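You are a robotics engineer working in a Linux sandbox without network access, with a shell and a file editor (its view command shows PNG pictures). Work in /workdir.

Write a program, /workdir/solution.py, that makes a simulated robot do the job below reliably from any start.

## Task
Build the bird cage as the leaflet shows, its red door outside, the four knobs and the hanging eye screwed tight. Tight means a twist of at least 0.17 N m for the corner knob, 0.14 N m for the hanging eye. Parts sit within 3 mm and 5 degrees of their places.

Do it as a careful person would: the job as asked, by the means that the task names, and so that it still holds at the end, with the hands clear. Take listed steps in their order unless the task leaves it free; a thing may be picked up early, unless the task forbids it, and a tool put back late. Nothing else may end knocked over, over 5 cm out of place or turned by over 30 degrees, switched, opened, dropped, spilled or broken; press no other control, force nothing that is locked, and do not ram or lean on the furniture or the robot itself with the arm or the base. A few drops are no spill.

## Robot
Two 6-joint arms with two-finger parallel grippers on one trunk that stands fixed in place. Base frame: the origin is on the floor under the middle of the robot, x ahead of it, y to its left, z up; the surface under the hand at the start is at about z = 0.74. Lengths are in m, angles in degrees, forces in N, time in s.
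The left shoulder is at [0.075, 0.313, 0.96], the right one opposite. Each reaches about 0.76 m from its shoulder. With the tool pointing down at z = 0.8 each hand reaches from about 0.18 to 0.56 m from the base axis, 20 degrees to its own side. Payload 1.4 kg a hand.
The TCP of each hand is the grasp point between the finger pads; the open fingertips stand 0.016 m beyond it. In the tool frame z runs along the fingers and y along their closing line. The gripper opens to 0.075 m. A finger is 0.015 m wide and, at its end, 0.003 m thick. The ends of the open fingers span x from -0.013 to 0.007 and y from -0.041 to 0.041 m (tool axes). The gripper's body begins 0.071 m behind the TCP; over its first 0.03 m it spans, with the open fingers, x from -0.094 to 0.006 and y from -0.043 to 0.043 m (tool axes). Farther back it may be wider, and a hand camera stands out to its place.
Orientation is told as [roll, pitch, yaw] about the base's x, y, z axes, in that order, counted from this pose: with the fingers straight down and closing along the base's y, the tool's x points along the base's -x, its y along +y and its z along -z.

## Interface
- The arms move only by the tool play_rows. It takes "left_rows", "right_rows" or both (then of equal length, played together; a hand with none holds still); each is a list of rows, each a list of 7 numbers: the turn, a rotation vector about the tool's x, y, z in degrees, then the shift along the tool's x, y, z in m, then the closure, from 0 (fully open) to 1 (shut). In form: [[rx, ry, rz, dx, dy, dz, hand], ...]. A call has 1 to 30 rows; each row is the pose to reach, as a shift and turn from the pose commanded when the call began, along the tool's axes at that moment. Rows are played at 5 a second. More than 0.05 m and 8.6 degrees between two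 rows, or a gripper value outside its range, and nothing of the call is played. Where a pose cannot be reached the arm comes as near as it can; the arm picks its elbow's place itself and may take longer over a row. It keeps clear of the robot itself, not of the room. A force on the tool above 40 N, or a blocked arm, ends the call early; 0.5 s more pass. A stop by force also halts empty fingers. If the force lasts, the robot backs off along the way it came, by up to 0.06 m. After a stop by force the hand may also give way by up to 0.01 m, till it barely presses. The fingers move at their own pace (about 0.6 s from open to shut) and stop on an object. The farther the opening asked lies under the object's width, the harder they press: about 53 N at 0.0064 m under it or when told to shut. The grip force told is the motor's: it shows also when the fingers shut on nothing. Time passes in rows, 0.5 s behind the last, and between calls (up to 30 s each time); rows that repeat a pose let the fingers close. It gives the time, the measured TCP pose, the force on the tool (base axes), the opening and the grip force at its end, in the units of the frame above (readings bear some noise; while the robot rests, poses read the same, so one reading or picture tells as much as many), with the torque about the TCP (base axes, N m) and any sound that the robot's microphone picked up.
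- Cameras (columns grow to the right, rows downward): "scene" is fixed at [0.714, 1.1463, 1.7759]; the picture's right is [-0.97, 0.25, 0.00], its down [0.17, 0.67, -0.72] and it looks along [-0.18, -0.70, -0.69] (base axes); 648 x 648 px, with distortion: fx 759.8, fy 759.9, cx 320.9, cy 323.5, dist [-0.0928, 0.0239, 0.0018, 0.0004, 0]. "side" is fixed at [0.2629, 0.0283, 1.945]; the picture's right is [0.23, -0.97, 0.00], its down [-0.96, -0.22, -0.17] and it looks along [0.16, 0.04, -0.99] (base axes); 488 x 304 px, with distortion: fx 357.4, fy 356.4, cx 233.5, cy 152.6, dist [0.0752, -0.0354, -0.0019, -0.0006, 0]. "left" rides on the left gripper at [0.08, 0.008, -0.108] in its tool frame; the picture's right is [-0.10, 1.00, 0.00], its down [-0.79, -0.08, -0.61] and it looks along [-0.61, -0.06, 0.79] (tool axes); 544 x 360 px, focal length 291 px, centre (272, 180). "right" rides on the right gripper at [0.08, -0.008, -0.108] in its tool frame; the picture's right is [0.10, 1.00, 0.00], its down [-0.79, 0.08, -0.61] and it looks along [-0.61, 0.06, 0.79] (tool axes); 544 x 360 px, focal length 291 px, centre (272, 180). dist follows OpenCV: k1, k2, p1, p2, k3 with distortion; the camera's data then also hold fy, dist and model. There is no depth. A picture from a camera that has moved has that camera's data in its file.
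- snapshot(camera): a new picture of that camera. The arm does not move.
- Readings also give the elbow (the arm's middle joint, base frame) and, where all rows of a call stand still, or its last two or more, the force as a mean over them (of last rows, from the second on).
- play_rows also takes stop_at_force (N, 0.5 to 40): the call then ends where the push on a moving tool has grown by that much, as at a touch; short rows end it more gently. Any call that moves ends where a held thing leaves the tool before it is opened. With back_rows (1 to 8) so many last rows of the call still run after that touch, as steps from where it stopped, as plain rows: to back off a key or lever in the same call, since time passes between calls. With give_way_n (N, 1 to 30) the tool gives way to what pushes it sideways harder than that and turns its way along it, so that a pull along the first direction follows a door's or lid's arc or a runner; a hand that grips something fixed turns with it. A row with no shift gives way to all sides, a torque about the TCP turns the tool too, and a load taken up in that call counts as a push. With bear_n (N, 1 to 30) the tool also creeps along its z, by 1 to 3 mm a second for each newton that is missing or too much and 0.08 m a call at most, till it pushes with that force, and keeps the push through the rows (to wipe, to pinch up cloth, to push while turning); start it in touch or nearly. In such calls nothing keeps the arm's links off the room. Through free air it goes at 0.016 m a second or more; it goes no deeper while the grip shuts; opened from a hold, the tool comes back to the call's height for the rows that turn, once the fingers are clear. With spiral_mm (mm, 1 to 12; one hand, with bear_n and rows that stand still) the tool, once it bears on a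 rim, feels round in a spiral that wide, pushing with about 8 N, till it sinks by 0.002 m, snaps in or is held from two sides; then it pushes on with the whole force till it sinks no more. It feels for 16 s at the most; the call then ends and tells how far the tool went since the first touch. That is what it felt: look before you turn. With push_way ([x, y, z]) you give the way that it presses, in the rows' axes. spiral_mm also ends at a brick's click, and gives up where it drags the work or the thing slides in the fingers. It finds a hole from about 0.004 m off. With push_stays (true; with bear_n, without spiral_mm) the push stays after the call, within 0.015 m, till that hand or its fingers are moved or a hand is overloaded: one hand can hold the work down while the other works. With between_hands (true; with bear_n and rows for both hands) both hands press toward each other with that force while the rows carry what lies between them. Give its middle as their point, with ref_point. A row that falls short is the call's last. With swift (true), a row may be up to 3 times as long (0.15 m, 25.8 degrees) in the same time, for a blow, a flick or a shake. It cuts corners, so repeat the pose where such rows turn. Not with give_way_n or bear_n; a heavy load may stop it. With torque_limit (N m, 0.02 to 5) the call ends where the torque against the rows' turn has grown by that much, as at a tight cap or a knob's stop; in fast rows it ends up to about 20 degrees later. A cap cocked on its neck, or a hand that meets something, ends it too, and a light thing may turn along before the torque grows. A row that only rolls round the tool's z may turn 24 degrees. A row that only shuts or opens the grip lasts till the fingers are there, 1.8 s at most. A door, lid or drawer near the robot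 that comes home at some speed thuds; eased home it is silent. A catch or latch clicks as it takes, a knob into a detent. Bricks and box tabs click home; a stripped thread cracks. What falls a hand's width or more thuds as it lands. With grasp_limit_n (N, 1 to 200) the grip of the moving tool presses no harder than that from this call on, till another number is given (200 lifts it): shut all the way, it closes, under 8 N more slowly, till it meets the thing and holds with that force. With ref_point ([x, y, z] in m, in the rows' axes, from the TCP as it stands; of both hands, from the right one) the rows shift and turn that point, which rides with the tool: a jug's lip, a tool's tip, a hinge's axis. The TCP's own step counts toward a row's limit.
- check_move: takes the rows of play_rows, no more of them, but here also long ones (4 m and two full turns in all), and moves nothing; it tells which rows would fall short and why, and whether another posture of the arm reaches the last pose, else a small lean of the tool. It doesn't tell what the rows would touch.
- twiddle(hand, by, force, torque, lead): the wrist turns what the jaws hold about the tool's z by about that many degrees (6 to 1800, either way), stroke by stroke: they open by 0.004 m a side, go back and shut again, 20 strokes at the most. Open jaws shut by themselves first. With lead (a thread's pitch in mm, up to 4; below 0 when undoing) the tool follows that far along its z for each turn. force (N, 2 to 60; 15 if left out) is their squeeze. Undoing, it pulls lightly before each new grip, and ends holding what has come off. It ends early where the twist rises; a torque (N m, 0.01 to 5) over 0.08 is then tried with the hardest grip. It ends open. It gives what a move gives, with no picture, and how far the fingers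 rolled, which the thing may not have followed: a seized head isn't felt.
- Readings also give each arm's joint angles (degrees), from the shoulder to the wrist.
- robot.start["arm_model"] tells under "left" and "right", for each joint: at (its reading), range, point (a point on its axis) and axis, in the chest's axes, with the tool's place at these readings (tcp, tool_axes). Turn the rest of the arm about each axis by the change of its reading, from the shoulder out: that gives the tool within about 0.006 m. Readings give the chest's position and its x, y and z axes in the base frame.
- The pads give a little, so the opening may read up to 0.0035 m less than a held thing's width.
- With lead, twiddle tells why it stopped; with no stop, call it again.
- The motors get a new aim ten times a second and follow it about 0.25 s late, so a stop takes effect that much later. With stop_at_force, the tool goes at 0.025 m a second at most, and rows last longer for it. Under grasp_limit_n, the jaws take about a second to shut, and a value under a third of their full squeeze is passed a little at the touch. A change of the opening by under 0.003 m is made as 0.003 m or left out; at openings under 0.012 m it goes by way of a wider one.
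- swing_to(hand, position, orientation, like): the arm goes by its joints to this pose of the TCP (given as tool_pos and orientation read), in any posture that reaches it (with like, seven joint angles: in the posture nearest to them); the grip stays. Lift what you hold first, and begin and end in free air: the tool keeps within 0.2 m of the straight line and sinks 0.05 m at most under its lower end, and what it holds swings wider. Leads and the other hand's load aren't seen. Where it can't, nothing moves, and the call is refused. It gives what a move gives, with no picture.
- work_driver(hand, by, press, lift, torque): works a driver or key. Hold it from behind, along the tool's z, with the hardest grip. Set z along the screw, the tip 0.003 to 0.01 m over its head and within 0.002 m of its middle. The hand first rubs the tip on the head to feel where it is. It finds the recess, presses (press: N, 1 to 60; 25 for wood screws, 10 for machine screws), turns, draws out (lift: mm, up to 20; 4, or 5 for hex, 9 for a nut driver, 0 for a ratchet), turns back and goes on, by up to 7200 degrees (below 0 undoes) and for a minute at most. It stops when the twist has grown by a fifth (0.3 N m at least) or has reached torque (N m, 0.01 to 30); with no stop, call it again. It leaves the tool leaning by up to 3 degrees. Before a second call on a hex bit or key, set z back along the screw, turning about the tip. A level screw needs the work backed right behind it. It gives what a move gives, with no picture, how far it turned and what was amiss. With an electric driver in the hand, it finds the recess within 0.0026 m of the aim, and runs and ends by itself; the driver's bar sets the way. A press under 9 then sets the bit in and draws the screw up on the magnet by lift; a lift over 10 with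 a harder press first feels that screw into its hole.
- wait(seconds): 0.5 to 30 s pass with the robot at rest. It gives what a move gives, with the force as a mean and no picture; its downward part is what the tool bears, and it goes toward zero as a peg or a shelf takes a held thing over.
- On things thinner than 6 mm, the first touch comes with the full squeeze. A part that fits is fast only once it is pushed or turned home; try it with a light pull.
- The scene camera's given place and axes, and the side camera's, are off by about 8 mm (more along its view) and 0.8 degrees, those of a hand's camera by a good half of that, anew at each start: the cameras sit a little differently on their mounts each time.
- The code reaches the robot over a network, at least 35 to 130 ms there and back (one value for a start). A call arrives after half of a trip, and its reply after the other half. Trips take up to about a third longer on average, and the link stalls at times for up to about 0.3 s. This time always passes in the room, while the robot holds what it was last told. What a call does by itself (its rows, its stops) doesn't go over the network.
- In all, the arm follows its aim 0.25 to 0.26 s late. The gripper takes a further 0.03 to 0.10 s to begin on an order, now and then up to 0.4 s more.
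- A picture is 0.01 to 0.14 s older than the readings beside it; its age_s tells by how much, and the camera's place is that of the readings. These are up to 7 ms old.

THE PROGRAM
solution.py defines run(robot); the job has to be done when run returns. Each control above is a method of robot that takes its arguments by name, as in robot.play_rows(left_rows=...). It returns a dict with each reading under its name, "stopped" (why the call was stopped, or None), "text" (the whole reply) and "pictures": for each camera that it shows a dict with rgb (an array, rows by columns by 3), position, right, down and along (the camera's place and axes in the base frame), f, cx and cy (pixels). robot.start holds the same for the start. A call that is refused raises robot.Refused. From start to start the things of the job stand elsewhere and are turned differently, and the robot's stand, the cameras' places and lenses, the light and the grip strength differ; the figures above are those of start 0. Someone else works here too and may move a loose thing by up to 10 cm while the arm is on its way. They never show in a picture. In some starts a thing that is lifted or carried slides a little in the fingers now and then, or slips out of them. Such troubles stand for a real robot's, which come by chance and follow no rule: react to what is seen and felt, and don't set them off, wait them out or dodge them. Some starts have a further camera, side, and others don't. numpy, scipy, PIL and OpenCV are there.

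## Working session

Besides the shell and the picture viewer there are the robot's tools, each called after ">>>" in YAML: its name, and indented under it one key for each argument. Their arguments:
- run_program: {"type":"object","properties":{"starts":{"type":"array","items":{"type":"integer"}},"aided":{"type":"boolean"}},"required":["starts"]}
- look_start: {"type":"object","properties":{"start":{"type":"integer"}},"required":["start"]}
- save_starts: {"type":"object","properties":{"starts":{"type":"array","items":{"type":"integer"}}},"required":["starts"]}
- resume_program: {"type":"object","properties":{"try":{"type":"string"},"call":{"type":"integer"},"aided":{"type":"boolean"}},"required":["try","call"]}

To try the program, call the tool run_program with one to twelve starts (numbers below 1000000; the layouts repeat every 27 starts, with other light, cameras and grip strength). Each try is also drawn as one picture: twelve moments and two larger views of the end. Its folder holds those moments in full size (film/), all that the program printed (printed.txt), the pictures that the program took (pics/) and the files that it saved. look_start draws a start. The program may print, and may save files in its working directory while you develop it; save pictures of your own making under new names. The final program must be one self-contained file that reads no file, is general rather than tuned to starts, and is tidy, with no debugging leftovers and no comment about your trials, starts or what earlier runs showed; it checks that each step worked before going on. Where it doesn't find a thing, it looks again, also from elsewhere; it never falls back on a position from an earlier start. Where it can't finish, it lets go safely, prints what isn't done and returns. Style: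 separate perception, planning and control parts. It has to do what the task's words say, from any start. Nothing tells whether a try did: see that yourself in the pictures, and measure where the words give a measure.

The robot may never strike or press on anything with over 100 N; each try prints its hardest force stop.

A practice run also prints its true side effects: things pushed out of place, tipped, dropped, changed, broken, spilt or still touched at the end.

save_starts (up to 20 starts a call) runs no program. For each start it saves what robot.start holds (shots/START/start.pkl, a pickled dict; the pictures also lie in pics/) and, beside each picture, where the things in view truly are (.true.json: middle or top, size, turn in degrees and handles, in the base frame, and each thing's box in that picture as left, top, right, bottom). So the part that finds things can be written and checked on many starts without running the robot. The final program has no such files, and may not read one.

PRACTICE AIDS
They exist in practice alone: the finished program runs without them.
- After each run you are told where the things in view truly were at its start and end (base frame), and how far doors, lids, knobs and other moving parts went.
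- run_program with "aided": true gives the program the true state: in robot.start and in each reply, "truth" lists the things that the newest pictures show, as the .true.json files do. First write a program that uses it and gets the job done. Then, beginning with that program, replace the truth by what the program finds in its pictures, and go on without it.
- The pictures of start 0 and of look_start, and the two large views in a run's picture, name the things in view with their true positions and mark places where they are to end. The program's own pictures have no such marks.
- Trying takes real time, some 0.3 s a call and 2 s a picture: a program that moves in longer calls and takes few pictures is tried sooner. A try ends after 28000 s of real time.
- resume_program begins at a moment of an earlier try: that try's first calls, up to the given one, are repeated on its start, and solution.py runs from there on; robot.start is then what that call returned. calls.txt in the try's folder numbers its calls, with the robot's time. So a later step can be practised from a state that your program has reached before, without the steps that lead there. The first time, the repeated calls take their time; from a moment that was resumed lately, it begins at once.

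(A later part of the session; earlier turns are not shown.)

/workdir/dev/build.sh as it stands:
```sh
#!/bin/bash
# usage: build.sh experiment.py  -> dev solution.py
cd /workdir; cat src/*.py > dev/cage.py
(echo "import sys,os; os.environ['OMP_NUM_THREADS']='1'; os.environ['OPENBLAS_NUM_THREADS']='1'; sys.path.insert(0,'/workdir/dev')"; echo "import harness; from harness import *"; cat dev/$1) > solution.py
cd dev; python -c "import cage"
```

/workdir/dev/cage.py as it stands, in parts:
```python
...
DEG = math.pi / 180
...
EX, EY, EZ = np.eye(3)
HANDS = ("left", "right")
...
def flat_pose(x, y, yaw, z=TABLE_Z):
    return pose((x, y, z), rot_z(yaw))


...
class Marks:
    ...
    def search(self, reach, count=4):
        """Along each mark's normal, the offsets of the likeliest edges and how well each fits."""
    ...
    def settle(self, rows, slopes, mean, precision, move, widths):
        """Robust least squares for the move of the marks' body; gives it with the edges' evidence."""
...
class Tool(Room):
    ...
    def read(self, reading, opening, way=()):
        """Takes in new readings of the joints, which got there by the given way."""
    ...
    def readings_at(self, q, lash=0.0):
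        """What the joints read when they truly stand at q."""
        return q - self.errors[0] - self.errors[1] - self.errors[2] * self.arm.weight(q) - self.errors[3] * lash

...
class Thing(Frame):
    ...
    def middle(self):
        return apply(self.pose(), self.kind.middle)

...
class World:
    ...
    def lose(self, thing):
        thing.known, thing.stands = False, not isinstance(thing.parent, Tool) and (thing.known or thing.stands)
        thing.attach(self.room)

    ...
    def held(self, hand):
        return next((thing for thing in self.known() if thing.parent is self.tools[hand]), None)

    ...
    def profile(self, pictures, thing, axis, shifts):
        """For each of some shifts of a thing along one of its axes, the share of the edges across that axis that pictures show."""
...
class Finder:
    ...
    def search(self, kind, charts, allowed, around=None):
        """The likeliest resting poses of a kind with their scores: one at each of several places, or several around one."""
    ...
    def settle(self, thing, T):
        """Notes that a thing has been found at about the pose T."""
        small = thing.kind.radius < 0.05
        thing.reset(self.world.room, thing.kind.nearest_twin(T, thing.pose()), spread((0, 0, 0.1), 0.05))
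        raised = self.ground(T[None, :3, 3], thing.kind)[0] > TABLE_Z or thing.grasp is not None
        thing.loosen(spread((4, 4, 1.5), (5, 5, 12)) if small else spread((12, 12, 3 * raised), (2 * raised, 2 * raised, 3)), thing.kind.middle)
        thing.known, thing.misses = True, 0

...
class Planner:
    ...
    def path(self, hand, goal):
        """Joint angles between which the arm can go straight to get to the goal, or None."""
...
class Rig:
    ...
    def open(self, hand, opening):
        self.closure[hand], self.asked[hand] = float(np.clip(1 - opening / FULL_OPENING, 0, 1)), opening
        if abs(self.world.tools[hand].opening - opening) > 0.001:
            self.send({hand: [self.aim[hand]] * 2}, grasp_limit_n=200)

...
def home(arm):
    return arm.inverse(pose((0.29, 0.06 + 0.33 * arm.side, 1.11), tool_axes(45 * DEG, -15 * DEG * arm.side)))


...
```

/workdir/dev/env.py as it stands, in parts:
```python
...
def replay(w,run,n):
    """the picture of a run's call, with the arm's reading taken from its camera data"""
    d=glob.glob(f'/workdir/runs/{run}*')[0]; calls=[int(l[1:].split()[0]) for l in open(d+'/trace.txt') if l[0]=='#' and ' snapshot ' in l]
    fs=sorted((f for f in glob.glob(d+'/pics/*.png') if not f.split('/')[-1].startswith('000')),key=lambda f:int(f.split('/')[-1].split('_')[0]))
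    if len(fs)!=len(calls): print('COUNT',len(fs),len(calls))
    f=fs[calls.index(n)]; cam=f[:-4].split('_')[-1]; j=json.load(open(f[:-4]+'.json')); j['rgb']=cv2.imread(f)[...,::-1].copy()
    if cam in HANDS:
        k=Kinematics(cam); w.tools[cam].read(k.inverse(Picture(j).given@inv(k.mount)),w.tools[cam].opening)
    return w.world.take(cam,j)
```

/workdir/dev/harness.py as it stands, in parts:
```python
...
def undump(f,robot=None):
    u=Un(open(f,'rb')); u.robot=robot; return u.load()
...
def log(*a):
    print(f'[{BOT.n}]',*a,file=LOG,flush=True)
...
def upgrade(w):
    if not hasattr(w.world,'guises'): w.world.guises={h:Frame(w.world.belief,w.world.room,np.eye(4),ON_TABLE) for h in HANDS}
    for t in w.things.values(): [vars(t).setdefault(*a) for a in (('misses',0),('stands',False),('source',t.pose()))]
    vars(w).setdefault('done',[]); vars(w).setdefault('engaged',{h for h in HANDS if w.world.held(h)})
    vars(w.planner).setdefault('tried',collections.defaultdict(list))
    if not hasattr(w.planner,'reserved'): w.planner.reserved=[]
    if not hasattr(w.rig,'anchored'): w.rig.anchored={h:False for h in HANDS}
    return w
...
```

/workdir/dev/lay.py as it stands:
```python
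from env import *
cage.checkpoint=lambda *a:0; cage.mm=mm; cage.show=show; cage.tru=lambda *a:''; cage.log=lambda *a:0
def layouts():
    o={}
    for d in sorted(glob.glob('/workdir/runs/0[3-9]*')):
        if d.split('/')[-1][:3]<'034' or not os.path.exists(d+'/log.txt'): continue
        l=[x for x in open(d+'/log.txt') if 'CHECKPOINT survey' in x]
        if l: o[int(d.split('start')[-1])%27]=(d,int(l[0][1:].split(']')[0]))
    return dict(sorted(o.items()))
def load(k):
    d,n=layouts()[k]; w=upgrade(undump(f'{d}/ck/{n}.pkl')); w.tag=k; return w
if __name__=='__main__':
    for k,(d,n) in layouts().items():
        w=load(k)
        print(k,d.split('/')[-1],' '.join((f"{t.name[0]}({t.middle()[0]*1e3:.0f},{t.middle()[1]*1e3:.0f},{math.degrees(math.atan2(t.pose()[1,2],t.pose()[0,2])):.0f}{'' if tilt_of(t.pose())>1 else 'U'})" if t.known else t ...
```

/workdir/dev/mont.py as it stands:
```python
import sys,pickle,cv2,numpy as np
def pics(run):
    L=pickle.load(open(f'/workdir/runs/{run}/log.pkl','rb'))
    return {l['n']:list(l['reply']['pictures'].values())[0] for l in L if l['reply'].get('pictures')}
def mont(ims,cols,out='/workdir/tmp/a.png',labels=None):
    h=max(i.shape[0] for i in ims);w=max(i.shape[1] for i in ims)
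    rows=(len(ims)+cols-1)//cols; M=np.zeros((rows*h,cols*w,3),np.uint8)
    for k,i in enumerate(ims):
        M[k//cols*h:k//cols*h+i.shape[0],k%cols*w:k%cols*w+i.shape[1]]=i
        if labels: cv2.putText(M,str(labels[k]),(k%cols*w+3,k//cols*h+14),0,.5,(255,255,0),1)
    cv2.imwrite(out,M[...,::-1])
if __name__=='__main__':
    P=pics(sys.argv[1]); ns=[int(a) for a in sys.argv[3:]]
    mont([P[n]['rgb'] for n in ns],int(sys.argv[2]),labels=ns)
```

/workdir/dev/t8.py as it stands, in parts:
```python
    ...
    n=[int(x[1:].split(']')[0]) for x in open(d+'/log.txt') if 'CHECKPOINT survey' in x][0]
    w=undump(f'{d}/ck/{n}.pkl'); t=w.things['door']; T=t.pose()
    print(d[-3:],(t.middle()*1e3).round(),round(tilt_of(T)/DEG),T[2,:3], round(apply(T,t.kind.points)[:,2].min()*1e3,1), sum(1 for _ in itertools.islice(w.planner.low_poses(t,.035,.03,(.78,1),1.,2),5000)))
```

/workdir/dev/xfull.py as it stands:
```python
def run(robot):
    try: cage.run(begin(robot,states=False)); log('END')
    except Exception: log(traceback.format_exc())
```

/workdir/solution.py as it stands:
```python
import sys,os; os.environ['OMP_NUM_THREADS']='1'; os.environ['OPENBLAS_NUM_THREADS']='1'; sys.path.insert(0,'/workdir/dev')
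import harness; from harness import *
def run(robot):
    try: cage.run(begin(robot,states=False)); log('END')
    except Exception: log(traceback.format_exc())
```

```bash
cd /workdir; cat dev/slides.py | head -40; grep -h POSTS runs/045_*/log.txt | cut -c1-150 | awk 'NR%6==0' | head -30; ls runs/045_start225/ck | tr '\n' ' '
```

```text
import re,glob,sys
for d in sorted(glob.glob('/workdir/runs/0[3-9]*')):
    try: L=open(d+'/log.txt').read().split('\n')
    except: continue
    what='';prev='';out=[];n=0
    for l in L:
        m=re.search(r'route (\w+)',l)
        if m: what=m.group(1)
        if re.match(r'\[\d+\] hold',l):
            n+=1
            v=[float(x) for x in re.findall(r'-?\d+\.\d',l)]
            e=re.search(r'(\d\.\d+) ERR \[([^\]]*)\]',prev); e3=[float(x) for x in e.group(2).split()] if e else [0,0,0]
            if max(map(abs,v[:3]))>4.5 or max(map(abs,v[3:]))>5 or (abs(e3[2])>4.5 and what not in('door',)): out.append(f"{l.split(']')[0][1:]}:{what} {v} ez{e3[2]}")
        if 'ERR' in l or 'TRUTH' in l or re.match(r'\[\d+\]     (left|right) ',l): prev=l
    if n>10 and out: print(d.split('/')[-1],n,' | '.join(out)[:700])
[503] POSTS [0, 3, -1, 1] 70.0
[442] POSTS [None, -1, 0, 3] 71.0
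[578] POSTS [-1, 0, -2, 1] 71.0
[820] POSTS [-1, -1, 0, 0] 71.0
[892] POSTS [0, 0, 0, 1] 70.0
[539] POSTS [-1, 1, 1, -2] -111.0
[358] POSTS [None, None, None, -2] 73.0
[521] POSTS [0, 0, 1, -2] 73.0
[787] POSTS [-1, 0, 1, -1] 73.0
[442] POSTS [None, 1, 2, 1] 70.0
[577] POSTS [0, 0, -2, 1] 70.0
[376] POSTS [None, 2, 0, 0] -109.0
[873] POSTS [-1, 0, 3, 0] -109.0
[929] POSTS [0, 0, 4, 0] -111.0
[494] POSTS [None, 0, 0, -1] -101.0
[640] POSTS [None, 0, -1, -5] -108.0
[1199] POSTS [None, 1, -1, -1] -108.0
[1238] POSTS [None, 1, -1, -2] -108.0
[397] POSTS [None, None, None, 1] -108.0
[566] POSTS [0, 3, 0, 0] -108.0
[482] POSTS [-1, -2, 1, 1] -110.0
[685] POSTS [-4, 0, 2, -1] -110.0
[1168] POSTS [-3, 0, 2, 0] -110.0
[586] POSTS [1, 1, 2, 3] -111.0
[446] POSTS [1, 3, 0, 2] -109.0
[687] POSTS [1, 1, 0, -3] -109.0
[818] POSTS [0, 1, 0, -2] -109.0
[601] POSTS [-2, 1, 1, -1] 69.0
[886] POSTS [-1, -1, 0, 1] 69.0
[916] POSTS [0, 0, 0, 1] 69.0
1035.pkl 106.pkl 1120.pkl 1133.pkl 125.pkl 1297.pkl 1310.pkl 1383.pkl 1397.pkl 147.pkl 1531.pkl 164.pkl 178.pkl 202.pkl 217.pkl 240.pkl 253.pkl 266.pkl 282.pkl 310.pkl 325.pkl 342.pkl 354.pkl 372.pkl 386.pkl 405.pkl 419.pkl 437.pkl 450.pkl 468.pkl 479.pkl 495.pkl 504.pkl 520.pkl 54.pkl 550.pkl 564.pkl 575.pkl 587.pkl 605.pkl 619.pkl 642.pkl 658.pkl 668.pkl 685.pkl 711.pkl 728.pkl 74.pkl 754.pkl 774.pkl 788.pkl 818.pkl 851.pkl 865.pkl 900.pkl 912.pkl 992.pkl T1006.pkl T147.pkl T259.pkl T276.pkl T490.pkl T498.pkl T514.pkl T54.pkl T55.pkl T56.pkl T569.pkl T581.pkl T810.pkl T845.pkl T857.pkl T998.pkl 
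```

```bash
cd /workdir/dev; cat > t2.py <<'E'
from env import *
import re
cage.log=lambda *a:None; cage.mm=mm; cage.show=show; cage.tru=lambda *a:''
for d in sorted(glob.glob('/workdir/runs/045*')):
    run=d.split('/')[-1]; L=open(d+'/log.txt').read().split('\n'); what=''; out=[]
    for i,l in enumerate(L):
        m=re.search(r'route (\w+)',l)
        if m: what=m.group(1)
        m=re.match(r'\[(\d+)\] hold',l)
        if m and what=='post' and os.path.exists(f'{d}/ck/{m.group(1)}.pkl'):
            n=int(m.group(1)); w=upgrade(undump(f'{d}/ck/{n}.pkl')); k=next(t for h in HANDS if (t:=w.world.held(h)))
            calls=[int(x[1:].split()[0]) for x in open(d+'/trace.txt') if x[0]=='#' and ' snapshot ' in x]
            p=replay(w,run,max(c for c in calls if c<=n)); sh=np.arange(-.035,.025,.0005); s=w.world.profile([p],k,EZ,sh)
            e=re.search(r'ERR \[([^\]]*)\]',L[i-1]); up=sh>.004
            out.append(f"{n}: at0 {s[abs(sh)<.002].max():.2f} up {s[up].max():.2f}@{sh[up][s[up].argmax()]*1000:.0f} ez {e.group(1).split()[2] if e else '?'}")
    print(run[-3:],' | '.join(out))
E
python t2.py
```

```text
216 340: at0 0.43 up 0.00@4 ez -0.2 | 374: at0 0.00 up 0.00@4 ez -0.2 | 403: at0 0.36 up 0.04@6 ez 0.3 | 431: at0 0.00 up 0.00@4 ez -0.1
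217 367: at0 0.00 up 0.00@4 ez -0.2 | 400: at0 0.00 up 0.00@4 ez -0.2 | 431: at0 0.45 up 0.03@11 ez 0.6 | 459: at0 0.00 up 0.00@4 ez -1.1
218 359: at0 0.40 up 0.00@4 ez 1. | 391: at0 0.46 up 0.00@5 ez 1.5 | 425: at0 0.44 up 0.02@11 ez -0.2 | 454: at0 0.00 up 0.00@4 ez -0.7
219 346: at0 0.30 up 0.00@4 ez 1.4 | 375: at0 0.00 up 0.00@4 ez -0.5 | 406: at0 0.47 up 0.32@12 ez 0.7 | 434: at0 0.00 up 0.00@4 ez -0.4
222 364: at0 0.41 up 0.00@4 ez 0.9 | 396: at0 0.43 up 0.00@4 ez 0.7 | 427: at0 0.47 up 0.06@21 ez 0.2 | 456: at0 0.36 up 0.00@4 ez 0.1
224 305: at0 0.28 up 0.00@4 ez 0.5 | 335: at0 0.26 up 0.00@4 ez 0.7 | 365: at0 0.14 up 0.28@18 ez 1.1 | 393: at0 0.46 up 0.33@18 ez 0.6
225 386: at0 0.39 up 0.00@11 ez 0.7 | 419: at0 0.40 up 0.00@12 ez 1.2 | 450: at0 0.43 up 0.32@18 ez 0.3 | 479: at0 0.33 up 0.14@4 ez -1.7 | 495: at0 0.32 up 0.13@5 ez -7.9 | 504: at0 0.30 up 0.15@5 ez -8.3 | 520: at0 0.00 up 0.21@6 ez -10.3
227 380: at0 0.42 up 0.00@5 ez 0.2 | 414: at0 0.00 up 0.00@4 ez -0.1 | 442: at0 0.33 up 0.01@16 ez 1.3 | 470: at0 0.00 up 0.00@4 ez 0.
228 378: at0 0.41 up 0.03@19 ez 0.9 | 409: at0 0.00 up 0.00@4 ez -0. | 439: at0 0.24 up 0.09@11 ez 0.3 | 468: at0 0.00 up 0.00@4 ez -0.2
229 484: at0 0.39 up 0.00@14 ez 0.7 | 513: at0 0.00 up 0.00@4 ez -0.5 | 547: at0 0.18 up 0.00@11 ez 2.7 | 575: at0 0.00 up 0.00@4 ez 0.2
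230 346: at0 0.45 up 0.30@20 ez 0.5 | 376: at0 0.05 up 0.00@4 ez 1. | 407: at0 0.14 up 0.12@17 ez -0. | 435: at0 0.47 up 0.32@16 ez 0.8
232 471: at0 0.43 up 0.00@4 ez 0.4 | 501: at0 0.00 up 0.00@4 ez -0.7 | 530: at0 0.23 up 0.14@4 ez 1. | 559: at0 0.00 up 0.00@4 ez 0.2
```

```bash
cd /workdir/dev; cat > t2.py <<'E'
from env import *
import re
for d in sorted(glob.glob('/workdir/runs/045*')):
    ns=sorted(int(f.split('/')[-1][:-4]) for f in glob.glob(d+'/ck/[0-9]*.pkl')); out={}
    for n in ns[8::2]+ns[-1:]:
        w=undump(f'{d}/ck/{n}.pkl')
        for t in w.things.values():
            if t.misses>1 and t.parent is not w.world.room: out[t.name]=max(out.get(t.name,(0,)),(t.misses,n))
    print(d[-3:],out)
E
python t2.py
```

```text
216 {'post 3': (2, 327)}
217 {'post 4': (3, 731), 'tray': (2, 845), 'post 2': (2, 1069), 'doorway': (2, 1069), 'post 3': (6, 1289)}
218 {'doorway': (3, 711), 'post 4': (3, 1159)}
219 {'post 2': (17, 1368), 'post 3': (6, 1368), 'post 4': (3, 1368), 'doorway': (2, 1368)}
222 {'post 4': (2, 553)}
224 {'cup 2': (2, 565), 'post 1': (2, 648), 'post 3': (2, 648)}
225 {'post 2': (4, 253), 'cup 1': (2, 550), 'perch 2': (8, 1297), 'post 3': (3, 851), 'post 1': (2, 575), 'post 4': (5, 754)}
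227 {}
228 {'post 3': (5, 297), 'cup 2': (6, 764), 'doorway': (2, 764), 'post 2': (3, 902)}
229 {}
230 {'post 2': (5, 334), 'cup 2': (4, 739), 'post 1': (4, 1273), 'roof': (6, 1273), 'knob 2': (3, 1273), 'knob 4': (3, 1273)}
232 {}
```

```bash
cd /workdir/dev; cat > t2.py <<'E'
from env import *
cage.log=lambda *a:print('   ',*a) if a[0]!='route' or a[-1]!='NONE' else 0; cage.mm=mm; cage.show=show; cage.tru=lambda *a:''
d='/workdir/runs/045_start216'; n=sorted(int(f.split('/')[-1][1:-4]) for f in glob.glob(d+'/ck/T*.pkl'))[-1]
w=upgrade(undump(f'{d}/ck/T{n}.pkl')); k=w.things['door']; w.world.lose(k); w.engaged.clear()
for t in w.tools.values(): t.read(t.readings_at(home(t.arm)),.075)
class Stop(Exception): pass
def pick(*a): raise Stop
w.pick=pick; w.approach=pick
for x,y,a,r in ((.573,.118,20,2),(.573,.118,200,3),(.573,.118,100,4),(.4,-.3,100,2),(.4,-.3,0,4),(.4,.3,250,3)):
    w.finder.settle(k,flat_pose(x,y,a*DEG)@k.kind.rests[r]); print((k.middle()*1000).round(),r)
    for step in (w.build_in, w.scoop, w.put_aside, w.rake):
        t0=time.time()
        try: step(k)
        except Stop: print(step.__name__,round(time.time()-t0)); break
        except Trouble as e: pass
E
python t2.py | cut -c1-200 & python fake.py 20 2>&1 | tail -n 32 | cut -c1-130; wait
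```

```text
[573. 118. 753.] 2
    scoops 0
    route door 11.2 l[11,-7,35]p25>table
put_aside 5
[573. 118. 753.] 3
    route door 10.2 l[-21,0,33]p67>air r[0,-14,59]p30>seat
build_in 2
[573. 118. 773.] 4
    route door 7.1 l[0,0,5]p95>air r[0,-14,59]p30>seat
build_in 2
[ 400. -300.  753.] 2
    scoops 2338
    route door 4.8 r[19,0,20]p64>air
scoop 7
[ 400. -300.  773.] 4
    route door 11.5 r[0,0,14]p97>air l[0,0,56]p90>air r[0,-14,59]p15>seat
build_in 2
[400. 300. 753.] 3
    route door 13.4 l[-18,0,58]p67>table l[0,0,56]p92>air r[0,-14,59]p30>seat
build_in 2
20 119s r130 l110 r150 l140 r90 | [0.4  0.01];(rough);k1 9.0 lp45>T;k2 13.5 lp42>air rp0>T;(rough);k4 8.1 lp31>T;c0.9;Bl[10 -7 15]
```

```bash
cd /workdir/dev; ./build.sh xfull.py; df -h /workdir | tail -1; free -m | head -2
```

```text
/dev/vda        252G   15G   68G  18% /
               total        used        free      shared  buff/cache   available
Mem:            3984         470        3220          13         589        3514
```

>>> run_program:
  starts: [260,261,262,263,264,265,266,269,256,252,243,254]
  aided: true

```text
start 260: the program ran to its end; ended at 1875 s after 830 calls; force stops 0; side effects: none; picture: runs/046_start260/film.png
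truly, at the start (base frame, m): cage base middle [0.506, 0.02, 0.838], turned -97.0 degrees; cage floor insert middle [0.403, -0.224, 0.753], turned -85.0 degrees; short cage panel middle [0.45, 0.28, 0.823], turned -90.0 degrees; short cage panel middle [0.51, 0.28, 0.823], turned -90.0 degrees; doorway cage panel middle [0.565, 0.28, 0.823], turned -90.0 degrees; long cage panel middle [0.63, 0.28, 0.823], turned -90.0 degrees; cage door middle [0.336, 0.381, 0.748], turned -98.0 degrees; corner post middle [0.38, 0.365, 0.828], turned -90.0 degrees; corner post middle [0.38, 0.308, 0.828], turned -90.0 degrees; corner post middle [0.38, 0.251, 0.828], turned -90.0 degrees; corner post middle [0.38, 0.194, 0.828], turned -90.0 degrees; perch middle [0.43, 0.428, 0.787], turned -90.0 degrees; seed cup middle [0.615, -0.497, 0.755], turned -2.0 degrees; perch middle [0.51, 0.428, 0.787], turned -90.0 degrees; seed cup middle [0.357, -0.477, 0.755], turned 154.0 degrees; cage roof middle [0.59, -0.281, 0.771], turned -98.0 degrees
truly, at the end (base frame, m): cage base middle [0.396, -0.004, 0.838], turned -109.0 degrees; cage floor insert middle [0.395, -0.004, 0.768], turned 71.0 degrees; short cage panel middle [0.428, 0.09, 0.838], turned -19.0 degrees; short cage panel middle [0.363, -0.098, 0.838], turned 161.0 degrees; doorway cage panel middle [0.324, 0.021, 0.838], turned -109.0 degrees; long cage panel middle [0.462, -0.027, 0.838], turned -109.0 degrees; cage door middle [0.348, -0.268, 0.752], turned -177.0 degrees; corner post middle [0.362, 0.113, 0.835], turned -108.0 degrees; corner post middle [0.296, -0.076, 0.835], turned -105.0 degrees; corner post middle [0.494, 0.068, 0.835], turned -111.0 degrees; corner post middle [0.429, -0.122, 0.835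], turned -109.0 degrees; perch middle [0.406, -0.037, 0.798], turned 161.0 degrees; seed cup middle [0.444, 0.043, 0.774], turned 22.0 degrees; perch middle [0.383, 0.03, 0.798], turned 161.0 degrees; seed cup middle [0.346, -0.05, 0.774], turned -43.0 degrees; cage roof middle [0.59, -0.281, 0.771], turned -98.0 degrees
Stopped because the right hand missed the door. Not in place or not tight: door, roof, knob 3, knob 1, knob 4, knob 2, eye.

start 261: the program ran to its end; ended at 3619 s after 1330 calls; force stops 0; side effects: none; picture: runs/046_start261/film.png
truly, at the start (base frame, m): cage base middle [0.508, 0.024, 0.838], turned -94.0 degrees; cage floor insert middle [0.365, -0.255, 0.753], turned -91.0 degrees; short cage panel middle [0.45, 0.28, 0.823], turned -90.0 degrees; short cage panel middle [0.51, 0.28, 0.823], turned -90.0 degrees; doorway cage panel middle [0.565, 0.28, 0.823], turned -90.0 degrees; long cage panel middle [0.63, 0.28, 0.823], turned -90.0 degrees; cage door middle [0.659, 0.463, 0.75], turned -22.0 degrees; corner post middle [0.38, 0.365, 0.828], turned -90.0 degrees; corner post middle [0.38, 0.308, 0.828], turned -90.0 degrees; corner post middle [0.38, 0.251, 0.828], turned -90.0 degrees; corner post middle [0.38, 0.194, 0.828], turned -90.0 degrees; perch middle [0.43, 0.428, 0.787], turned -90.0 degrees; seed cup middle [0.39, -0.5, 0.755], turned 81.0 degrees; perch middle [0.51, 0.428, 0.787], turned -90.0 degrees; seed cup middle [0.379, -0.416, 0.755], turned -96.0 degrees; cage roof middle [0.598, -0.293, 0.771], turned -80.0 degrees
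truly, at the end (base frame, m): cage base middle [0.402, 0.004, 0.838], turned -109.0 degrees; cage floor insert middle [0.401, 0.005, 0.768], turned -108.0 degrees; short cage panel middle [0.434, 0.099, 0.838], turned -19.0 degrees; short cage panel middle [0.369, -0.09, 0.838], turned 161.0 degrees; doorway cage panel middle [0.33, 0.028, 0.838], turned -109.0 degrees; long cage panel middle [0.467, -0.019, 0.838], turned -109.0 degrees; cage door middle [0.319, 0.032, 0.808], turned -109.0 degrees; corner post middle [0.368, 0.122, 0.835], turned -109.0 degrees; corner post middle [0.303, -0.068, 0.835], turned -104.0 degrees; corner post middle [0.5, 0.077, 0.835], turned -110.0 degrees; corner post middle [0.435, -0.113, 0.835], turned -18.0 degrees; perch middle [0.414, -0.029, 0.798], turned 162.0 degrees; seed cup middle [0.353, -0.043, 0.774], turned -113.0 degrees; perch middle [0.389, 0.038, 0.798], turned -18.0 degrees; seed cup middle [0.449, 0.051, 0.774], turned -63.0 degrees; cage roof middle [0.401, 0.005, 0.946], turned -109.0 degrees
The cage is built; its knobs and its eye are tight.

start 262: the program ran to its end; ended at 3577 s after 1296 calls; force stops 0; side effects: none; picture: runs/046_start262/film.png
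truly, at the start (base frame, m): cage base middle [0.501, 0.031, 0.838], turned -85.0 degrees; cage floor insert middle [0.401, -0.181, 0.753], turned 6.0 degrees; short cage panel middle [0.45, 0.28, 0.823], turned -90.0 degrees; short cage panel middle [0.51, 0.28, 0.823], turned -90.0 degrees; doorway cage panel middle [0.565, 0.28, 0.823], turned -90.0 degrees; long cage panel middle [0.63, 0.28, 0.823], turned -90.0 degrees; cage door middle [0.54, 0.529, 0.745], turned -147.0 degrees; corner post middle [0.38, 0.365, 0.828], turned -90.0 degrees; corner post middle [0.38, 0.308, 0.828], turned -90.0 degrees; corner post middle [0.38, 0.251, 0.828], turned -90.0 degrees; corner post middle [0.38, 0.194, 0.828], turned -90.0 degrees; perch middle [0.43, 0.428, 0.787], turned -90.0 degrees; seed cup middle [0.662, -0.458, 0.755], turned 175.0 degrees; perch middle [0.51, 0.428, 0.787], turned -90.0 degrees; seed cup middle [0.361, -0.369, 0.755], turned 169.0 degrees; cage roof middle [0.608, -0.287, 0.771], turned -88.0 degrees
truly, at the end (base frame, m): cage base middle [0.397, 0.003, 0.838], turned -110.0 degrees; cage floor insert middle [0.397, 0.003, 0.768], turned 70.0 degrees; short cage panel middle [0.432, 0.097, 0.838], turned -20.0 degrees; short cage panel middle [0.362, -0.09, 0.838], turned 160.0 degrees; doorway cage panel middle [0.326, 0.029, 0.838], turned -110.0 degrees; long cage panel middle [0.462, -0.021, 0.838], turned -110.0 degrees; cage door middle [0.315, 0.032, 0.808], turned -110.0 degrees; corner post middle [0.366, 0.122, 0.835], turned -113.0 degrees; corner post middle [0.297, -0.066, 0.835], turned -109.0 degrees; corner post middle [0.498, 0.073, 0.835], turned -111.0 degrees; corner post middle [0.428, -0.115, 0.835],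 turned -19.0 degrees; perch middle [0.407, -0.03, 0.798], turned 160.0 degrees; seed cup middle [0.446, 0.049, 0.774], turned -158.0 degrees; perch middle [0.386, 0.037, 0.798], turned 159.0 degrees; seed cup middle [0.347, -0.042, 0.774], turned -34.0 degrees; cage roof middle [0.398, 0.003, 0.946], turned -110.0 degrees
The cage is built; its knobs and its eye are tight.

start 263: the program ran to its end; ended at 3441 s after 1293 calls; force stops 0; side effects: none; picture: runs/046_start263/film.png
truly, at the start (base frame, m): cage base middle [0.47, 0.065, 0.838], turned -90.0 degrees; cage floor insert middle [0.318, -0.207, 0.753], turned -87.0 degrees; short cage panel middle [0.4, 0.33, 0.823], turned -90.0 degrees; short cage panel middle [0.46, 0.33, 0.823], turned -90.0 degrees; doorway cage panel middle [0.515, 0.33, 0.823], turned -90.0 degrees; long cage panel middle [0.58, 0.33, 0.823], turned -90.0 degrees; cage door middle [0.488, 0.579, 0.745], turned -169.0 degrees; corner post middle [0.33, 0.415, 0.828], turned -90.0 degrees; corner post middle [0.33, 0.358, 0.828], turned -90.0 degrees; corner post middle [0.33, 0.301, 0.828], turned -90.0 degrees; corner post middle [0.33, 0.244, 0.828], turned -90.0 degrees; perch middle [0.38, 0.478, 0.787], turned -90.0 degrees; seed cup middle [0.298, 0.005, 0.755], turned 37.0 degrees; perch middle [0.46, 0.478, 0.787], turned -90.0 degrees; seed cup middle [0.623, -0.427, 0.755], turned -36.0 degrees; cage roof middle [0.558, -0.169, 0.771], turned -176.0 degrees
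truly, at the end (base frame, m): cage base middle [0.399, 0.013, 0.838], turned -111.0 degrees; cage floor insert middle [0.399, 0.012, 0.768], turned -111.0 degrees; short cage panel middle [0.435, 0.105, 0.838], turned 159.0 degrees; short cage panel middle [0.364, -0.081, 0.838], turned 159.0 degrees; doorway cage panel middle [0.329, 0.04, 0.838], turned -111.0 degrees; long cage panel middle [0.464, -0.013, 0.838], turned -111.0 degrees; cage door middle [0.318, 0.044, 0.808], turned -111.0 degrees; corner post middle [0.369, 0.131, 0.835], turned -112.0 degrees; corner post middle [0.298, -0.056, 0.835], turned -107.0 degrees; corner post middle [0.501, 0.081, 0.835], turned 159.0 degrees; corner post middle [0.429, -0.106, 0.835], turned -107.0 degrees; perch middle [0.409, -0.022, 0.798], turned 159.0 degrees; seed cup middle [0.348, -0.032, 0.774], turned 150.0 degrees; perch middle [0.388, 0.046, 0.798], turned 159.0 degrees; seed cup middle [0.449, 0.058, 0.774], turned -17.0 degrees; cage roof middle [0.399, 0.013, 0.946], turned 69.0 degrees
The cage is built; its knobs and its eye are tight.

start 264: the program ran to its end; ended at 3499 s after 1371 calls; force stops 0; side effects: none; picture: runs/046_start264/film.png
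truly, at the start (base frame, m): cage base middle [0.52, 0.015, 0.838], turned -90.0 degrees; cage floor insert middle [0.37, -0.22, 0.753], turned -95.0 degrees; short cage panel middle [0.45, 0.28, 0.823], turned -90.0 degrees; short cage panel middle [0.51, 0.28, 0.823], turned -90.0 degrees; doorway cage panel middle [0.565, 0.28, 0.823], turned -90.0 degrees; long cage panel middle [0.63, 0.28, 0.823], turned -90.0 degrees; cage door middle [0.654, 0.447, 0.75], turned -27.0 degrees; corner post middle [0.38, 0.365, 0.828], turned -90.0 degrees; corner post middle [0.38, 0.308, 0.828], turned -90.0 degrees; corner post middle [0.38, 0.251, 0.828], turned -90.0 degrees; corner post middle [0.38, 0.194, 0.828], turned -90.0 degrees; perch middle [0.43, 0.428, 0.787], turned -90.0 degrees; seed cup middle [0.66, -0.482, 0.755], turned 130.0 degrees; perch middle [0.51, 0.428, 0.787], turned -90.0 degrees; seed cup middle [0.377, -0.371, 0.755], turned 137.0 degrees; cage roof middle [0.593, -0.281, 0.771], turned -83.0 degrees
truly, at the end (base frame, m): cage base middle [0.395, 0.015, 0.838], turned -107.0 degrees; cage floor insert middle [0.394, 0.015, 0.768], turned -107.0 degrees; short cage panel middle [0.425, 0.11, 0.838], turned -17.0 degrees; short cage panel middle [0.366, -0.08, 0.838], turned 163.0 degrees; doorway cage panel middle [0.324, 0.038, 0.838], turned -107.0 degrees; long cage panel middle [0.462, -0.006, 0.838], turned -107.0 degrees; cage door middle [0.313, 0.04, 0.808], turned -107.0 degrees; corner post middle [0.358, 0.131, 0.835], turned -107.0 degrees; corner post middle [0.299, -0.06, 0.835], turned -107.0 degrees; corner post middle [0.491, 0.09, 0.835], turned -106.0 degrees; corner post middle [0.433, -0.101, 0.835], turned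 -18.0 degrees; perch middle [0.407, -0.018, 0.798], turned 163.0 degrees; seed cup middle [0.441, 0.063, 0.774], turned 161.0 degrees; perch middle [0.382, 0.048, 0.798], turned 163.0 degrees; seed cup middle [0.347, -0.033, 0.774], turned -62.0 degrees; cage roof middle [0.395, 0.016, 0.946], turned -107.0 degrees
The cage is built; its knobs and its eye are tight.

start 265: the program ran to its end; ended at 3463 s after 1284 calls; force stops 0; side effects: none; picture: runs/046_start265/film.png
truly, at the start (base frame, m): cage base middle [0.664, -0.063, 0.838], turned 7.0 degrees; cage floor insert middle [0.442, -0.284, 0.753], turned -94.0 degrees; short cage panel middle [0.5, 0.23, 0.823], turned -90.0 degrees; short cage panel middle [0.56, 0.23, 0.823], turned -90.0 degrees; doorway cage panel middle [0.615, 0.23, 0.823], turned -90.0 degrees; long cage panel middle [0.68, 0.23, 0.823], turned -90.0 degrees; cage door middle [0.548, 0.113, 0.751], turned 97.0 degrees; corner post middle [0.43, 0.315, 0.828], turned -90.0 degrees; corner post middle [0.43, 0.258, 0.828], turned -90.0 degrees; corner post middle [0.43, 0.201, 0.828], turned -90.0 degrees; corner post middle [0.43, 0.144, 0.828], turned -90.0 degrees; perch middle [0.48, 0.378, 0.787], turned -90.0 degrees; seed cup middle [0.422, -0.49, 0.755], turned -152.0 degrees; perch middle [0.56, 0.378, 0.787], turned -90.0 degrees; seed cup middle [0.445, -0.573, 0.755], turned -164.0 degrees; cage roof middle [0.632, -0.336, 0.771], turned -91.0 degrees
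truly, at the end (base frame, m): cage base middle [0.393, -0.033, 0.838], turned 63.0 degrees; cage floor insert middle [0.392, -0.034, 0.768], turned -117.0 degrees; short cage panel middle [0.438, 0.055, 0.838], turned -27.0 degrees; short cage panel middle [0.347, -0.121, 0.838], turned 152.0 degrees; doorway cage panel middle [0.326, 0.002, 0.838], turned -117.0 degrees; long cage panel middle [0.454, -0.065, 0.838], turned -117.0 degrees; cage door middle [0.316, 0.008, 0.808], turned -117.0 degrees; corner post middle [0.376, 0.088, 0.835], turned -118.0 degrees; corner post middle [0.284, -0.089, 0.835], turned -116.0 degrees; corner post middle [0.501, 0.024, 0.835], turned 152.0 degrees; corner post middle [0.409, -0.154, 0.835], turned -117.0 degrees; perch middle [0.399, -0.069, 0.798], turned 153.0 degrees; seed cup middle [0.447, 0.006, 0.774], turned -85.0 degrees; perch middle [0.386, 0.001, 0.798], turned 153.0 degrees; seed cup middle [0.338, -0.072, 0.774], turned 39.0 degrees; cage roof middle [0.393, -0.033, 0.946], turned -118.0 degrees
The cage is built; its knobs and its eye are tight.

start 266: the program ran to its end; ended at 3522 s after 1283 calls; force stops 0; side effects: none; picture: runs/046_start266/film.png
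truly, at the start (base frame, m): cage base middle [0.634, -0.03, 0.838], turned 0.0 degrees; cage floor insert middle [0.445, -0.235, 0.753], turned -90.0 degrees; short cage panel middle [0.5, 0.28, 0.823], turned -90.0 degrees; short cage panel middle [0.56, 0.28, 0.823], turned -90.0 degrees; doorway cage panel middle [0.615, 0.28, 0.823], turned -90.0 degrees; long cage panel middle [0.68, 0.28, 0.823], turned -90.0 degrees; cage door middle [0.397, 0.431, 0.75], turned 112.0 degrees; corner post middle [0.43, 0.365, 0.828], turned -90.0 degrees; corner post middle [0.43, 0.308, 0.828], turned -90.0 degrees; corner post middle [0.43, 0.251, 0.828], turned -90.0 degrees; corner post middle [0.43, 0.194, 0.828], turned -90.0 degrees; perch middle [0.48, 0.428, 0.787], turned -90.0 degrees; seed cup middle [0.451, -0.421, 0.755], turned 75.0 degrees; perch middle [0.56, 0.428, 0.787], turned -90.0 degrees; seed cup middle [0.694, -0.496, 0.755], turned -164.0 degrees; cage roof middle [0.639, -0.301, 0.771], turned -103.0 degrees
truly, at the end (base frame, m): cage base middle [0.412, 0.009, 0.838], turned 69.0 degrees; cage floor insert middle [0.412, 0.008, 0.768], turned -111.0 degrees; short cage panel middle [0.448, 0.102, 0.838], turned -21.0 degrees; short cage panel middle [0.377, -0.084, 0.838], turned 159.0 degrees; doorway cage panel middle [0.342, 0.036, 0.838], turned -111.0 degrees; long cage panel middle [0.477, -0.016, 0.838], turned -111.0 degrees; cage door middle [0.332, 0.041, 0.808], turned -111.0 degrees; corner post middle [0.382, 0.128, 0.835], turned -111.0 degrees; corner post middle [0.311, -0.059, 0.835], turned -111.0 degrees; corner post middle [0.513, 0.078, 0.835], turned 159.0 degrees; corner post middle [0.442, -0.109, 0.835], turned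 -111.0 degrees; perch middle [0.423, -0.026, 0.798], turned 159.0 degrees; seed cup middle [0.462, 0.054, 0.774], turned 101.0 degrees; perch middle [0.401, 0.042, 0.798], turned 159.0 degrees; seed cup middle [0.362, -0.037, 0.774], turned -99.0 degrees; cage roof middle [0.412, 0.009, 0.946], turned -111.0 degrees
The cage is built; its knobs and its eye are tight.

start 269: the program ran to its end; ended at 3454 s after 1301 calls; force stops 0; side effects: none; picture: runs/046_start269/film.png
truly, at the start (base frame, m): cage base middle [0.627, 0.119, 0.838], turned 104.0 degrees; cage floor insert middle [0.437, -0.168, 0.753], turned -86.0 degrees; short cage panel middle [0.45, 0.38, 0.823], turned -90.0 degrees; short cage panel middle [0.51, 0.38, 0.823], turned -90.0 degrees; doorway cage panel middle [0.565, 0.38, 0.823], turned -90.0 degrees; long cage panel middle [0.63, 0.38, 0.823], turned -90.0 degrees; cage door middle [0.598, 0.643, 0.745], turned 21.0 degrees; corner post middle [0.38, 0.465, 0.828], turned -90.0 degrees; corner post middle [0.38, 0.408, 0.828], turned -90.0 degrees; corner post middle [0.38, 0.351, 0.828], turned -90.0 degrees; corner post middle [0.38, 0.294, 0.828], turned -90.0 degrees; perch middle [0.43, 0.528, 0.787], turned -90.0 degrees; seed cup middle [0.588, -0.402, 0.755], turned -37.0 degrees; perch middle [0.51, 0.528, 0.787], turned -90.0 degrees; seed cup middle [0.342, -0.04, 0.755], turned 167.0 degrees; cage roof middle [0.623, -0.169, 0.771], turned 81.0 degrees
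truly, at the end (base frame, m): cage base middle [0.399, -0.008, 0.838], turned 70.0 degrees; cage floor insert middle [0.398, -0.008, 0.768], turned -110.0 degrees; short cage panel middle [0.433, 0.086, 0.838], turned 160.0 degrees; short cage panel middle [0.363, -0.102, 0.838], turned 160.0 degrees; doorway cage panel middle [0.327, 0.018, 0.838], turned -111.0 degrees; long cage panel middle [0.464, -0.033, 0.838], turned -110.0 degrees; cage door middle [0.317, 0.022, 0.808], turned -111.0 degrees; corner post middle [0.368, 0.111, 0.835], turned -112.0 degrees; corner post middle [0.297, -0.077, 0.835], turned -109.0 degrees; corner post middle [0.499, 0.061, 0.835], turned 160.0 degrees; corner post middle [0.429, -0.126, 0.835], turned 159.0 degrees; perch middle [0.409, -0.042, 0.798], turned 160.0 degrees; seed cup middle [0.448, 0.038, 0.774], turned -18.0 degrees; perch middle [0.387, 0.026, 0.798], turned 160.0 degrees; seed cup middle [0.348, -0.053, 0.774], turned -35.0 degrees; cage roof middle [0.399, -0.007, 0.946], turned 70.0 degrees
The cage is built; its knobs and its eye are tight.

start 256: the program ran to its end; ended at 3921 s after 1493 calls; force stops 0; side effects: none; picture: runs/046_start256/film.png
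truly, at the start (base frame, m): cage base middle [0.576, 0.048, 0.838], turned -92.0 degrees; cage floor insert middle [0.443, -0.193, 0.753], turned -81.0 degrees; short cage panel middle [0.5, 0.33, 0.823], turned -90.0 degrees; short cage panel middle [0.56, 0.33, 0.823], turned -90.0 degrees; doorway cage panel middle [0.615, 0.33, 0.823], turned -90.0 degrees; long cage panel middle [0.68, 0.33, 0.823], turned -90.0 degrees; cage door middle [0.525, 0.193, 0.758], turned -163.0 degrees; corner post middle [0.43, 0.415, 0.828], turned -90.0 degrees; corner post middle [0.43, 0.358, 0.828], turned -90.0 degrees; corner post middle [0.43, 0.301, 0.828], turned -90.0 degrees; corner post middle [0.43, 0.244, 0.828], turned -90.0 degrees; perch middle [0.48, 0.478, 0.787], turned -90.0 degrees; seed cup middle [0.556, -0.438, 0.755], turned 147.0 degrees; perch middle [0.56, 0.478, 0.787], turned -90.0 degrees; seed cup middle [0.676, -0.463, 0.755], turned 117.0 degrees; cage roof middle [0.682, -0.205, 0.771], turned -177.0 degrees
truly, at the end (base frame, m): cage base middle [0.417, 0.005, 0.838], turned -111.0 degrees; cage floor insert middle [0.416, 0.005, 0.768], turned 69.0 degrees; short cage panel middle [0.451, 0.098, 0.838], turned 159.0 degrees; short cage panel middle [0.383, -0.089, 0.838], turned -21.0 degrees; doorway cage panel middle [0.347, 0.032, 0.838], turned -111.0 degrees; long cage panel middle [0.483, -0.021, 0.838], turned -111.0 degrees; cage door middle [0.336, 0.036, 0.808], turned -111.0 degrees; corner post middle [0.387, 0.123, 0.835], turned -111.0 degrees; corner post middle [0.316, -0.064, 0.835], turned -112.0 degrees; corner post middle [0.518, 0.073, 0.835], turned 160.0 degrees; corner post middle [0.447, -0.114, 0.835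], turned -111.0 degrees; perch middle [0.427, -0.029, 0.798], turned 160.0 degrees; seed cup middle [0.466, 0.05, 0.774], turned 170.0 degrees; perch middle [0.406, 0.039, 0.798], turned 160.0 degrees; seed cup middle [0.366, -0.04, 0.774], turned 106.0 degrees; cage roof middle [0.417, 0.004, 0.946], turned -111.0 degrees
The cage is built; its knobs and its eye are tight.

start 252: the program ran to its end; ended at 929 s after 364 calls; force stops 0; side effects: none; picture: runs/046_start252/film.png
truly, at the start (base frame, m): cage base middle [0.539, 0.018, 0.838], turned -88.0 degrees; cage floor insert middle [0.421, -0.212, 0.753], turned -95.0 degrees; short cage panel middle [0.45, 0.28, 0.823], turned -90.0 degrees; short cage panel middle [0.51, 0.28, 0.823], turned -90.0 degrees; doorway cage panel middle [0.565, 0.28, 0.823], turned -90.0 degrees; long cage panel middle [0.63, 0.28, 0.823], turned -90.0 degrees; cage door middle [0.564, 0.442, 0.753], turned 41.0 degrees; corner post middle [0.38, 0.365, 0.828], turned -90.0 degrees; corner post middle [0.38, 0.308, 0.828], turned -90.0 degrees; corner post middle [0.38, 0.251, 0.828], turned -90.0 degrees; corner post middle [0.38, 0.194, 0.828], turned -90.0 degrees; perch middle [0.43, 0.428, 0.787], turned -90.0 degrees; seed cup middle [0.489, -0.498, 0.755], turned 96.0 degrees; perch middle [0.51, 0.428, 0.787], turned -90.0 degrees; seed cup middle [0.363, -0.34, 0.755], turned -101.0 degrees; cage roof middle [0.638, -0.218, 0.771], turned 1.0 degrees
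truly, at the end (base frame, m): cage base middle [0.393, -0.005, 0.838], turned -108.0 degrees; cage floor insert middle [0.394, -0.005, 0.768], turned 72.0 degrees; short cage panel middle [0.45, 0.28, 0.823], turned -90.0 degrees; short cage panel middle [0.51, 0.28, 0.823], turned -90.0 degrees; doorway cage panel middle [0.565, 0.28, 0.823], turned -90.0 degrees; long cage panel middle [0.63, 0.28, 0.823], turned -90.0 degrees; cage door middle [0.564, 0.442, 0.753], turned 41.0 degrees; corner post middle [0.38, 0.365, 0.828], turned -90.0 degrees; corner post middle [0.38, 0.308, 0.828], turned -90.0 degrees; corner post middle [0.38, 0.251, 0.828], turned -90.0 degrees; corner post middle [0.38, 0.194, 0.828], turned -90.0 degrees; perch middle [0.43, 0.428, 0.787], turned -90.0 degrees; seed cup middle [0.442, 0.043, 0.774], turned 130.0 degrees; perch middle [0.51, 0.428, 0.787], turned -90.0 degrees; seed cup middle [0.354, -0.256, 0.755], turned -67.0 degrees; cage roof middle [0.638, -0.218, 0.771], turned 1.0 degrees
Stopped because the left arm was stopped: it would meet the robot. Not in place or not tight: cup 2, perch 1, perch 2, post 1, post 2, post 3, post 4, short 1, short 2, long, doorway, door, roof, knob 3, knob 4, knob 1, knob 2, eye.

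start 243: the program ran to its end; ended at 3596 s after 1404 calls; force stops 0; side effects: none; picture: runs/046_start243/film.png
truly, at the start (base frame, m): cage base middle [0.56, 0.186, 0.838], turned 28.0 degrees; cage floor insert middle [0.395, -0.085, 0.753], turned -90.0 degrees; short cage panel middle [0.45, 0.43, 0.823], turned -90.0 degrees; short cage panel middle [0.51, 0.43, 0.823], turned -90.0 degrees; doorway cage panel middle [0.565, 0.43, 0.823], turned -90.0 degrees; long cage panel middle [0.63, 0.43, 0.823], turned -90.0 degrees; cage door middle [0.57, 0.566, 0.753], turned 143.0 degrees; corner post middle [0.38, 0.515, 0.828], turned -90.0 degrees; corner post middle [0.38, 0.458, 0.828], turned -90.0 degrees; corner post middle [0.38, 0.401, 0.828], turned -90.0 degrees; corner post middle [0.38, 0.344, 0.828], turned -90.0 degrees; perch middle [0.43, 0.578, 0.787], turned -90.0 degrees; seed cup middle [0.476, -0.306, 0.755], turned 52.0 degrees; perch middle [0.51, 0.578, 0.787], turned -90.0 degrees; seed cup middle [0.376, -0.309, 0.755], turned 93.0 degrees; cage roof middle [0.565, -0.113, 0.771], turned -87.0 degrees
truly, at the end (base frame, m): cage base middle [0.394, 0.002, 0.838], turned 71.0 degrees; cage floor insert middle [0.394, 0.002, 0.768], turned 71.0 degrees; short cage panel middle [0.426, 0.096, 0.838], turned 162.0 degrees; short cage panel middle [0.362, -0.094, 0.838], turned 161.0 degrees; doorway cage panel middle [0.323, 0.025, 0.838], turned -109.0 degrees; long cage panel middle [0.46, -0.021, 0.838], turned -109.0 degrees; cage door middle [0.312, 0.028, 0.808], turned -109.0 degrees; corner post middle [0.36, 0.119, 0.835], turned -108.0 degrees; corner post middle [0.296, -0.071, 0.835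], turned 161.0 degrees; corner post middle [0.493, 0.074, 0.835], turned 160.0 degrees; corner post middle [0.429, -0.116, 0.835], turned 163.0 degrees; perch middle [0.406, -0.032, 0.798], turned 161.0 degrees; seed cup middle [0.443, 0.049, 0.774], turned 83.0 degrees; perch middle [0.382, 0.035, 0.798], turned 161.0 degrees; seed cup middle [0.345, -0.044, 0.774], turned -145.0 degrees; cage roof middle [0.395, 0.002, 0.946], turned -109.0 degrees
The cage is built; its knobs and its eye are tight.

start 254: the program ran to its end; ended at 3763 s after 1401 calls; force stops 0; side effects: none; picture: runs/046_start254/film.png
truly, at the start (base frame, m): cage base middle [0.56, 0.093, 0.838], turned -92.0 degrees; cage floor insert middle [0.428, -0.178, 0.753], turned -95.0 degrees; short cage panel middle [0.5, 0.38, 0.823], turned -90.0 degrees; short cage panel middle [0.56, 0.38, 0.823], turned -90.0 degrees; doorway cage panel middle [0.615, 0.38, 0.823], turned -90.0 degrees; long cage panel middle [0.68, 0.38, 0.823], turned -90.0 degrees; cage door middle [0.427, 0.61, 0.745], turned -150.0 degrees; corner post middle [0.43, 0.465, 0.828], turned -90.0 degrees; corner post middle [0.43, 0.408, 0.828], turned -90.0 degrees; corner post middle [0.43, 0.351, 0.828], turned -90.0 degrees; corner post middle [0.43, 0.294, 0.828], turned -90.0 degrees; perch middle [0.48, 0.528, 0.787], turned -90.0 degrees; seed cup middle [0.367, -0.366, 0.755], turned -41.0 degrees; perch middle [0.56, 0.528, 0.787], turned -90.0 degrees; seed cup middle [0.57, -0.387, 0.755], turned 84.0 degrees; cage roof middle [0.614, -0.178, 0.771], turned -90.0 degrees
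truly, at the end (base frame, m): cage base middle [0.412, 0.004, 0.838], turned -110.0 degrees; cage floor insert middle [0.412, 0.004, 0.768], turned -110.0 degrees; short cage panel middle [0.447, 0.097, 0.838], turned 159.0 degrees; short cage panel middle [0.379, -0.089, 0.838], turned 159.0 degrees; doorway cage panel middle [0.343, 0.031, 0.838], turned -110.0 degrees; long cage panel middle [0.479, -0.021, 0.838], turned -110.0 degrees; cage door middle [0.332, 0.035, 0.808], turned -110.0 degrees; corner post middle [0.382, 0.122, 0.835], turned -110.0 degrees; corner post middle [0.312, -0.065, 0.835], turned -110.0 degrees; corner post middle [0.513, 0.073, 0.835], turned 160.0 degrees; corner post middle [0.443, -0.114, 0.835], turned 159.0 degrees; perch middle [0.423, -0.03, 0.798], turned 159.0 degrees; seed cup middle [0.362, -0.041, 0.774], turned 114.0 degrees; perch middle [0.401, 0.038, 0.798], turned 160.0 degrees; seed cup middle [0.462, 0.05, 0.774], turned 116.0 degrees; cage roof middle [0.412, 0.004, 0.946], turned -111.0 degrees
The cage is built; its knobs and its eye are tight.
```

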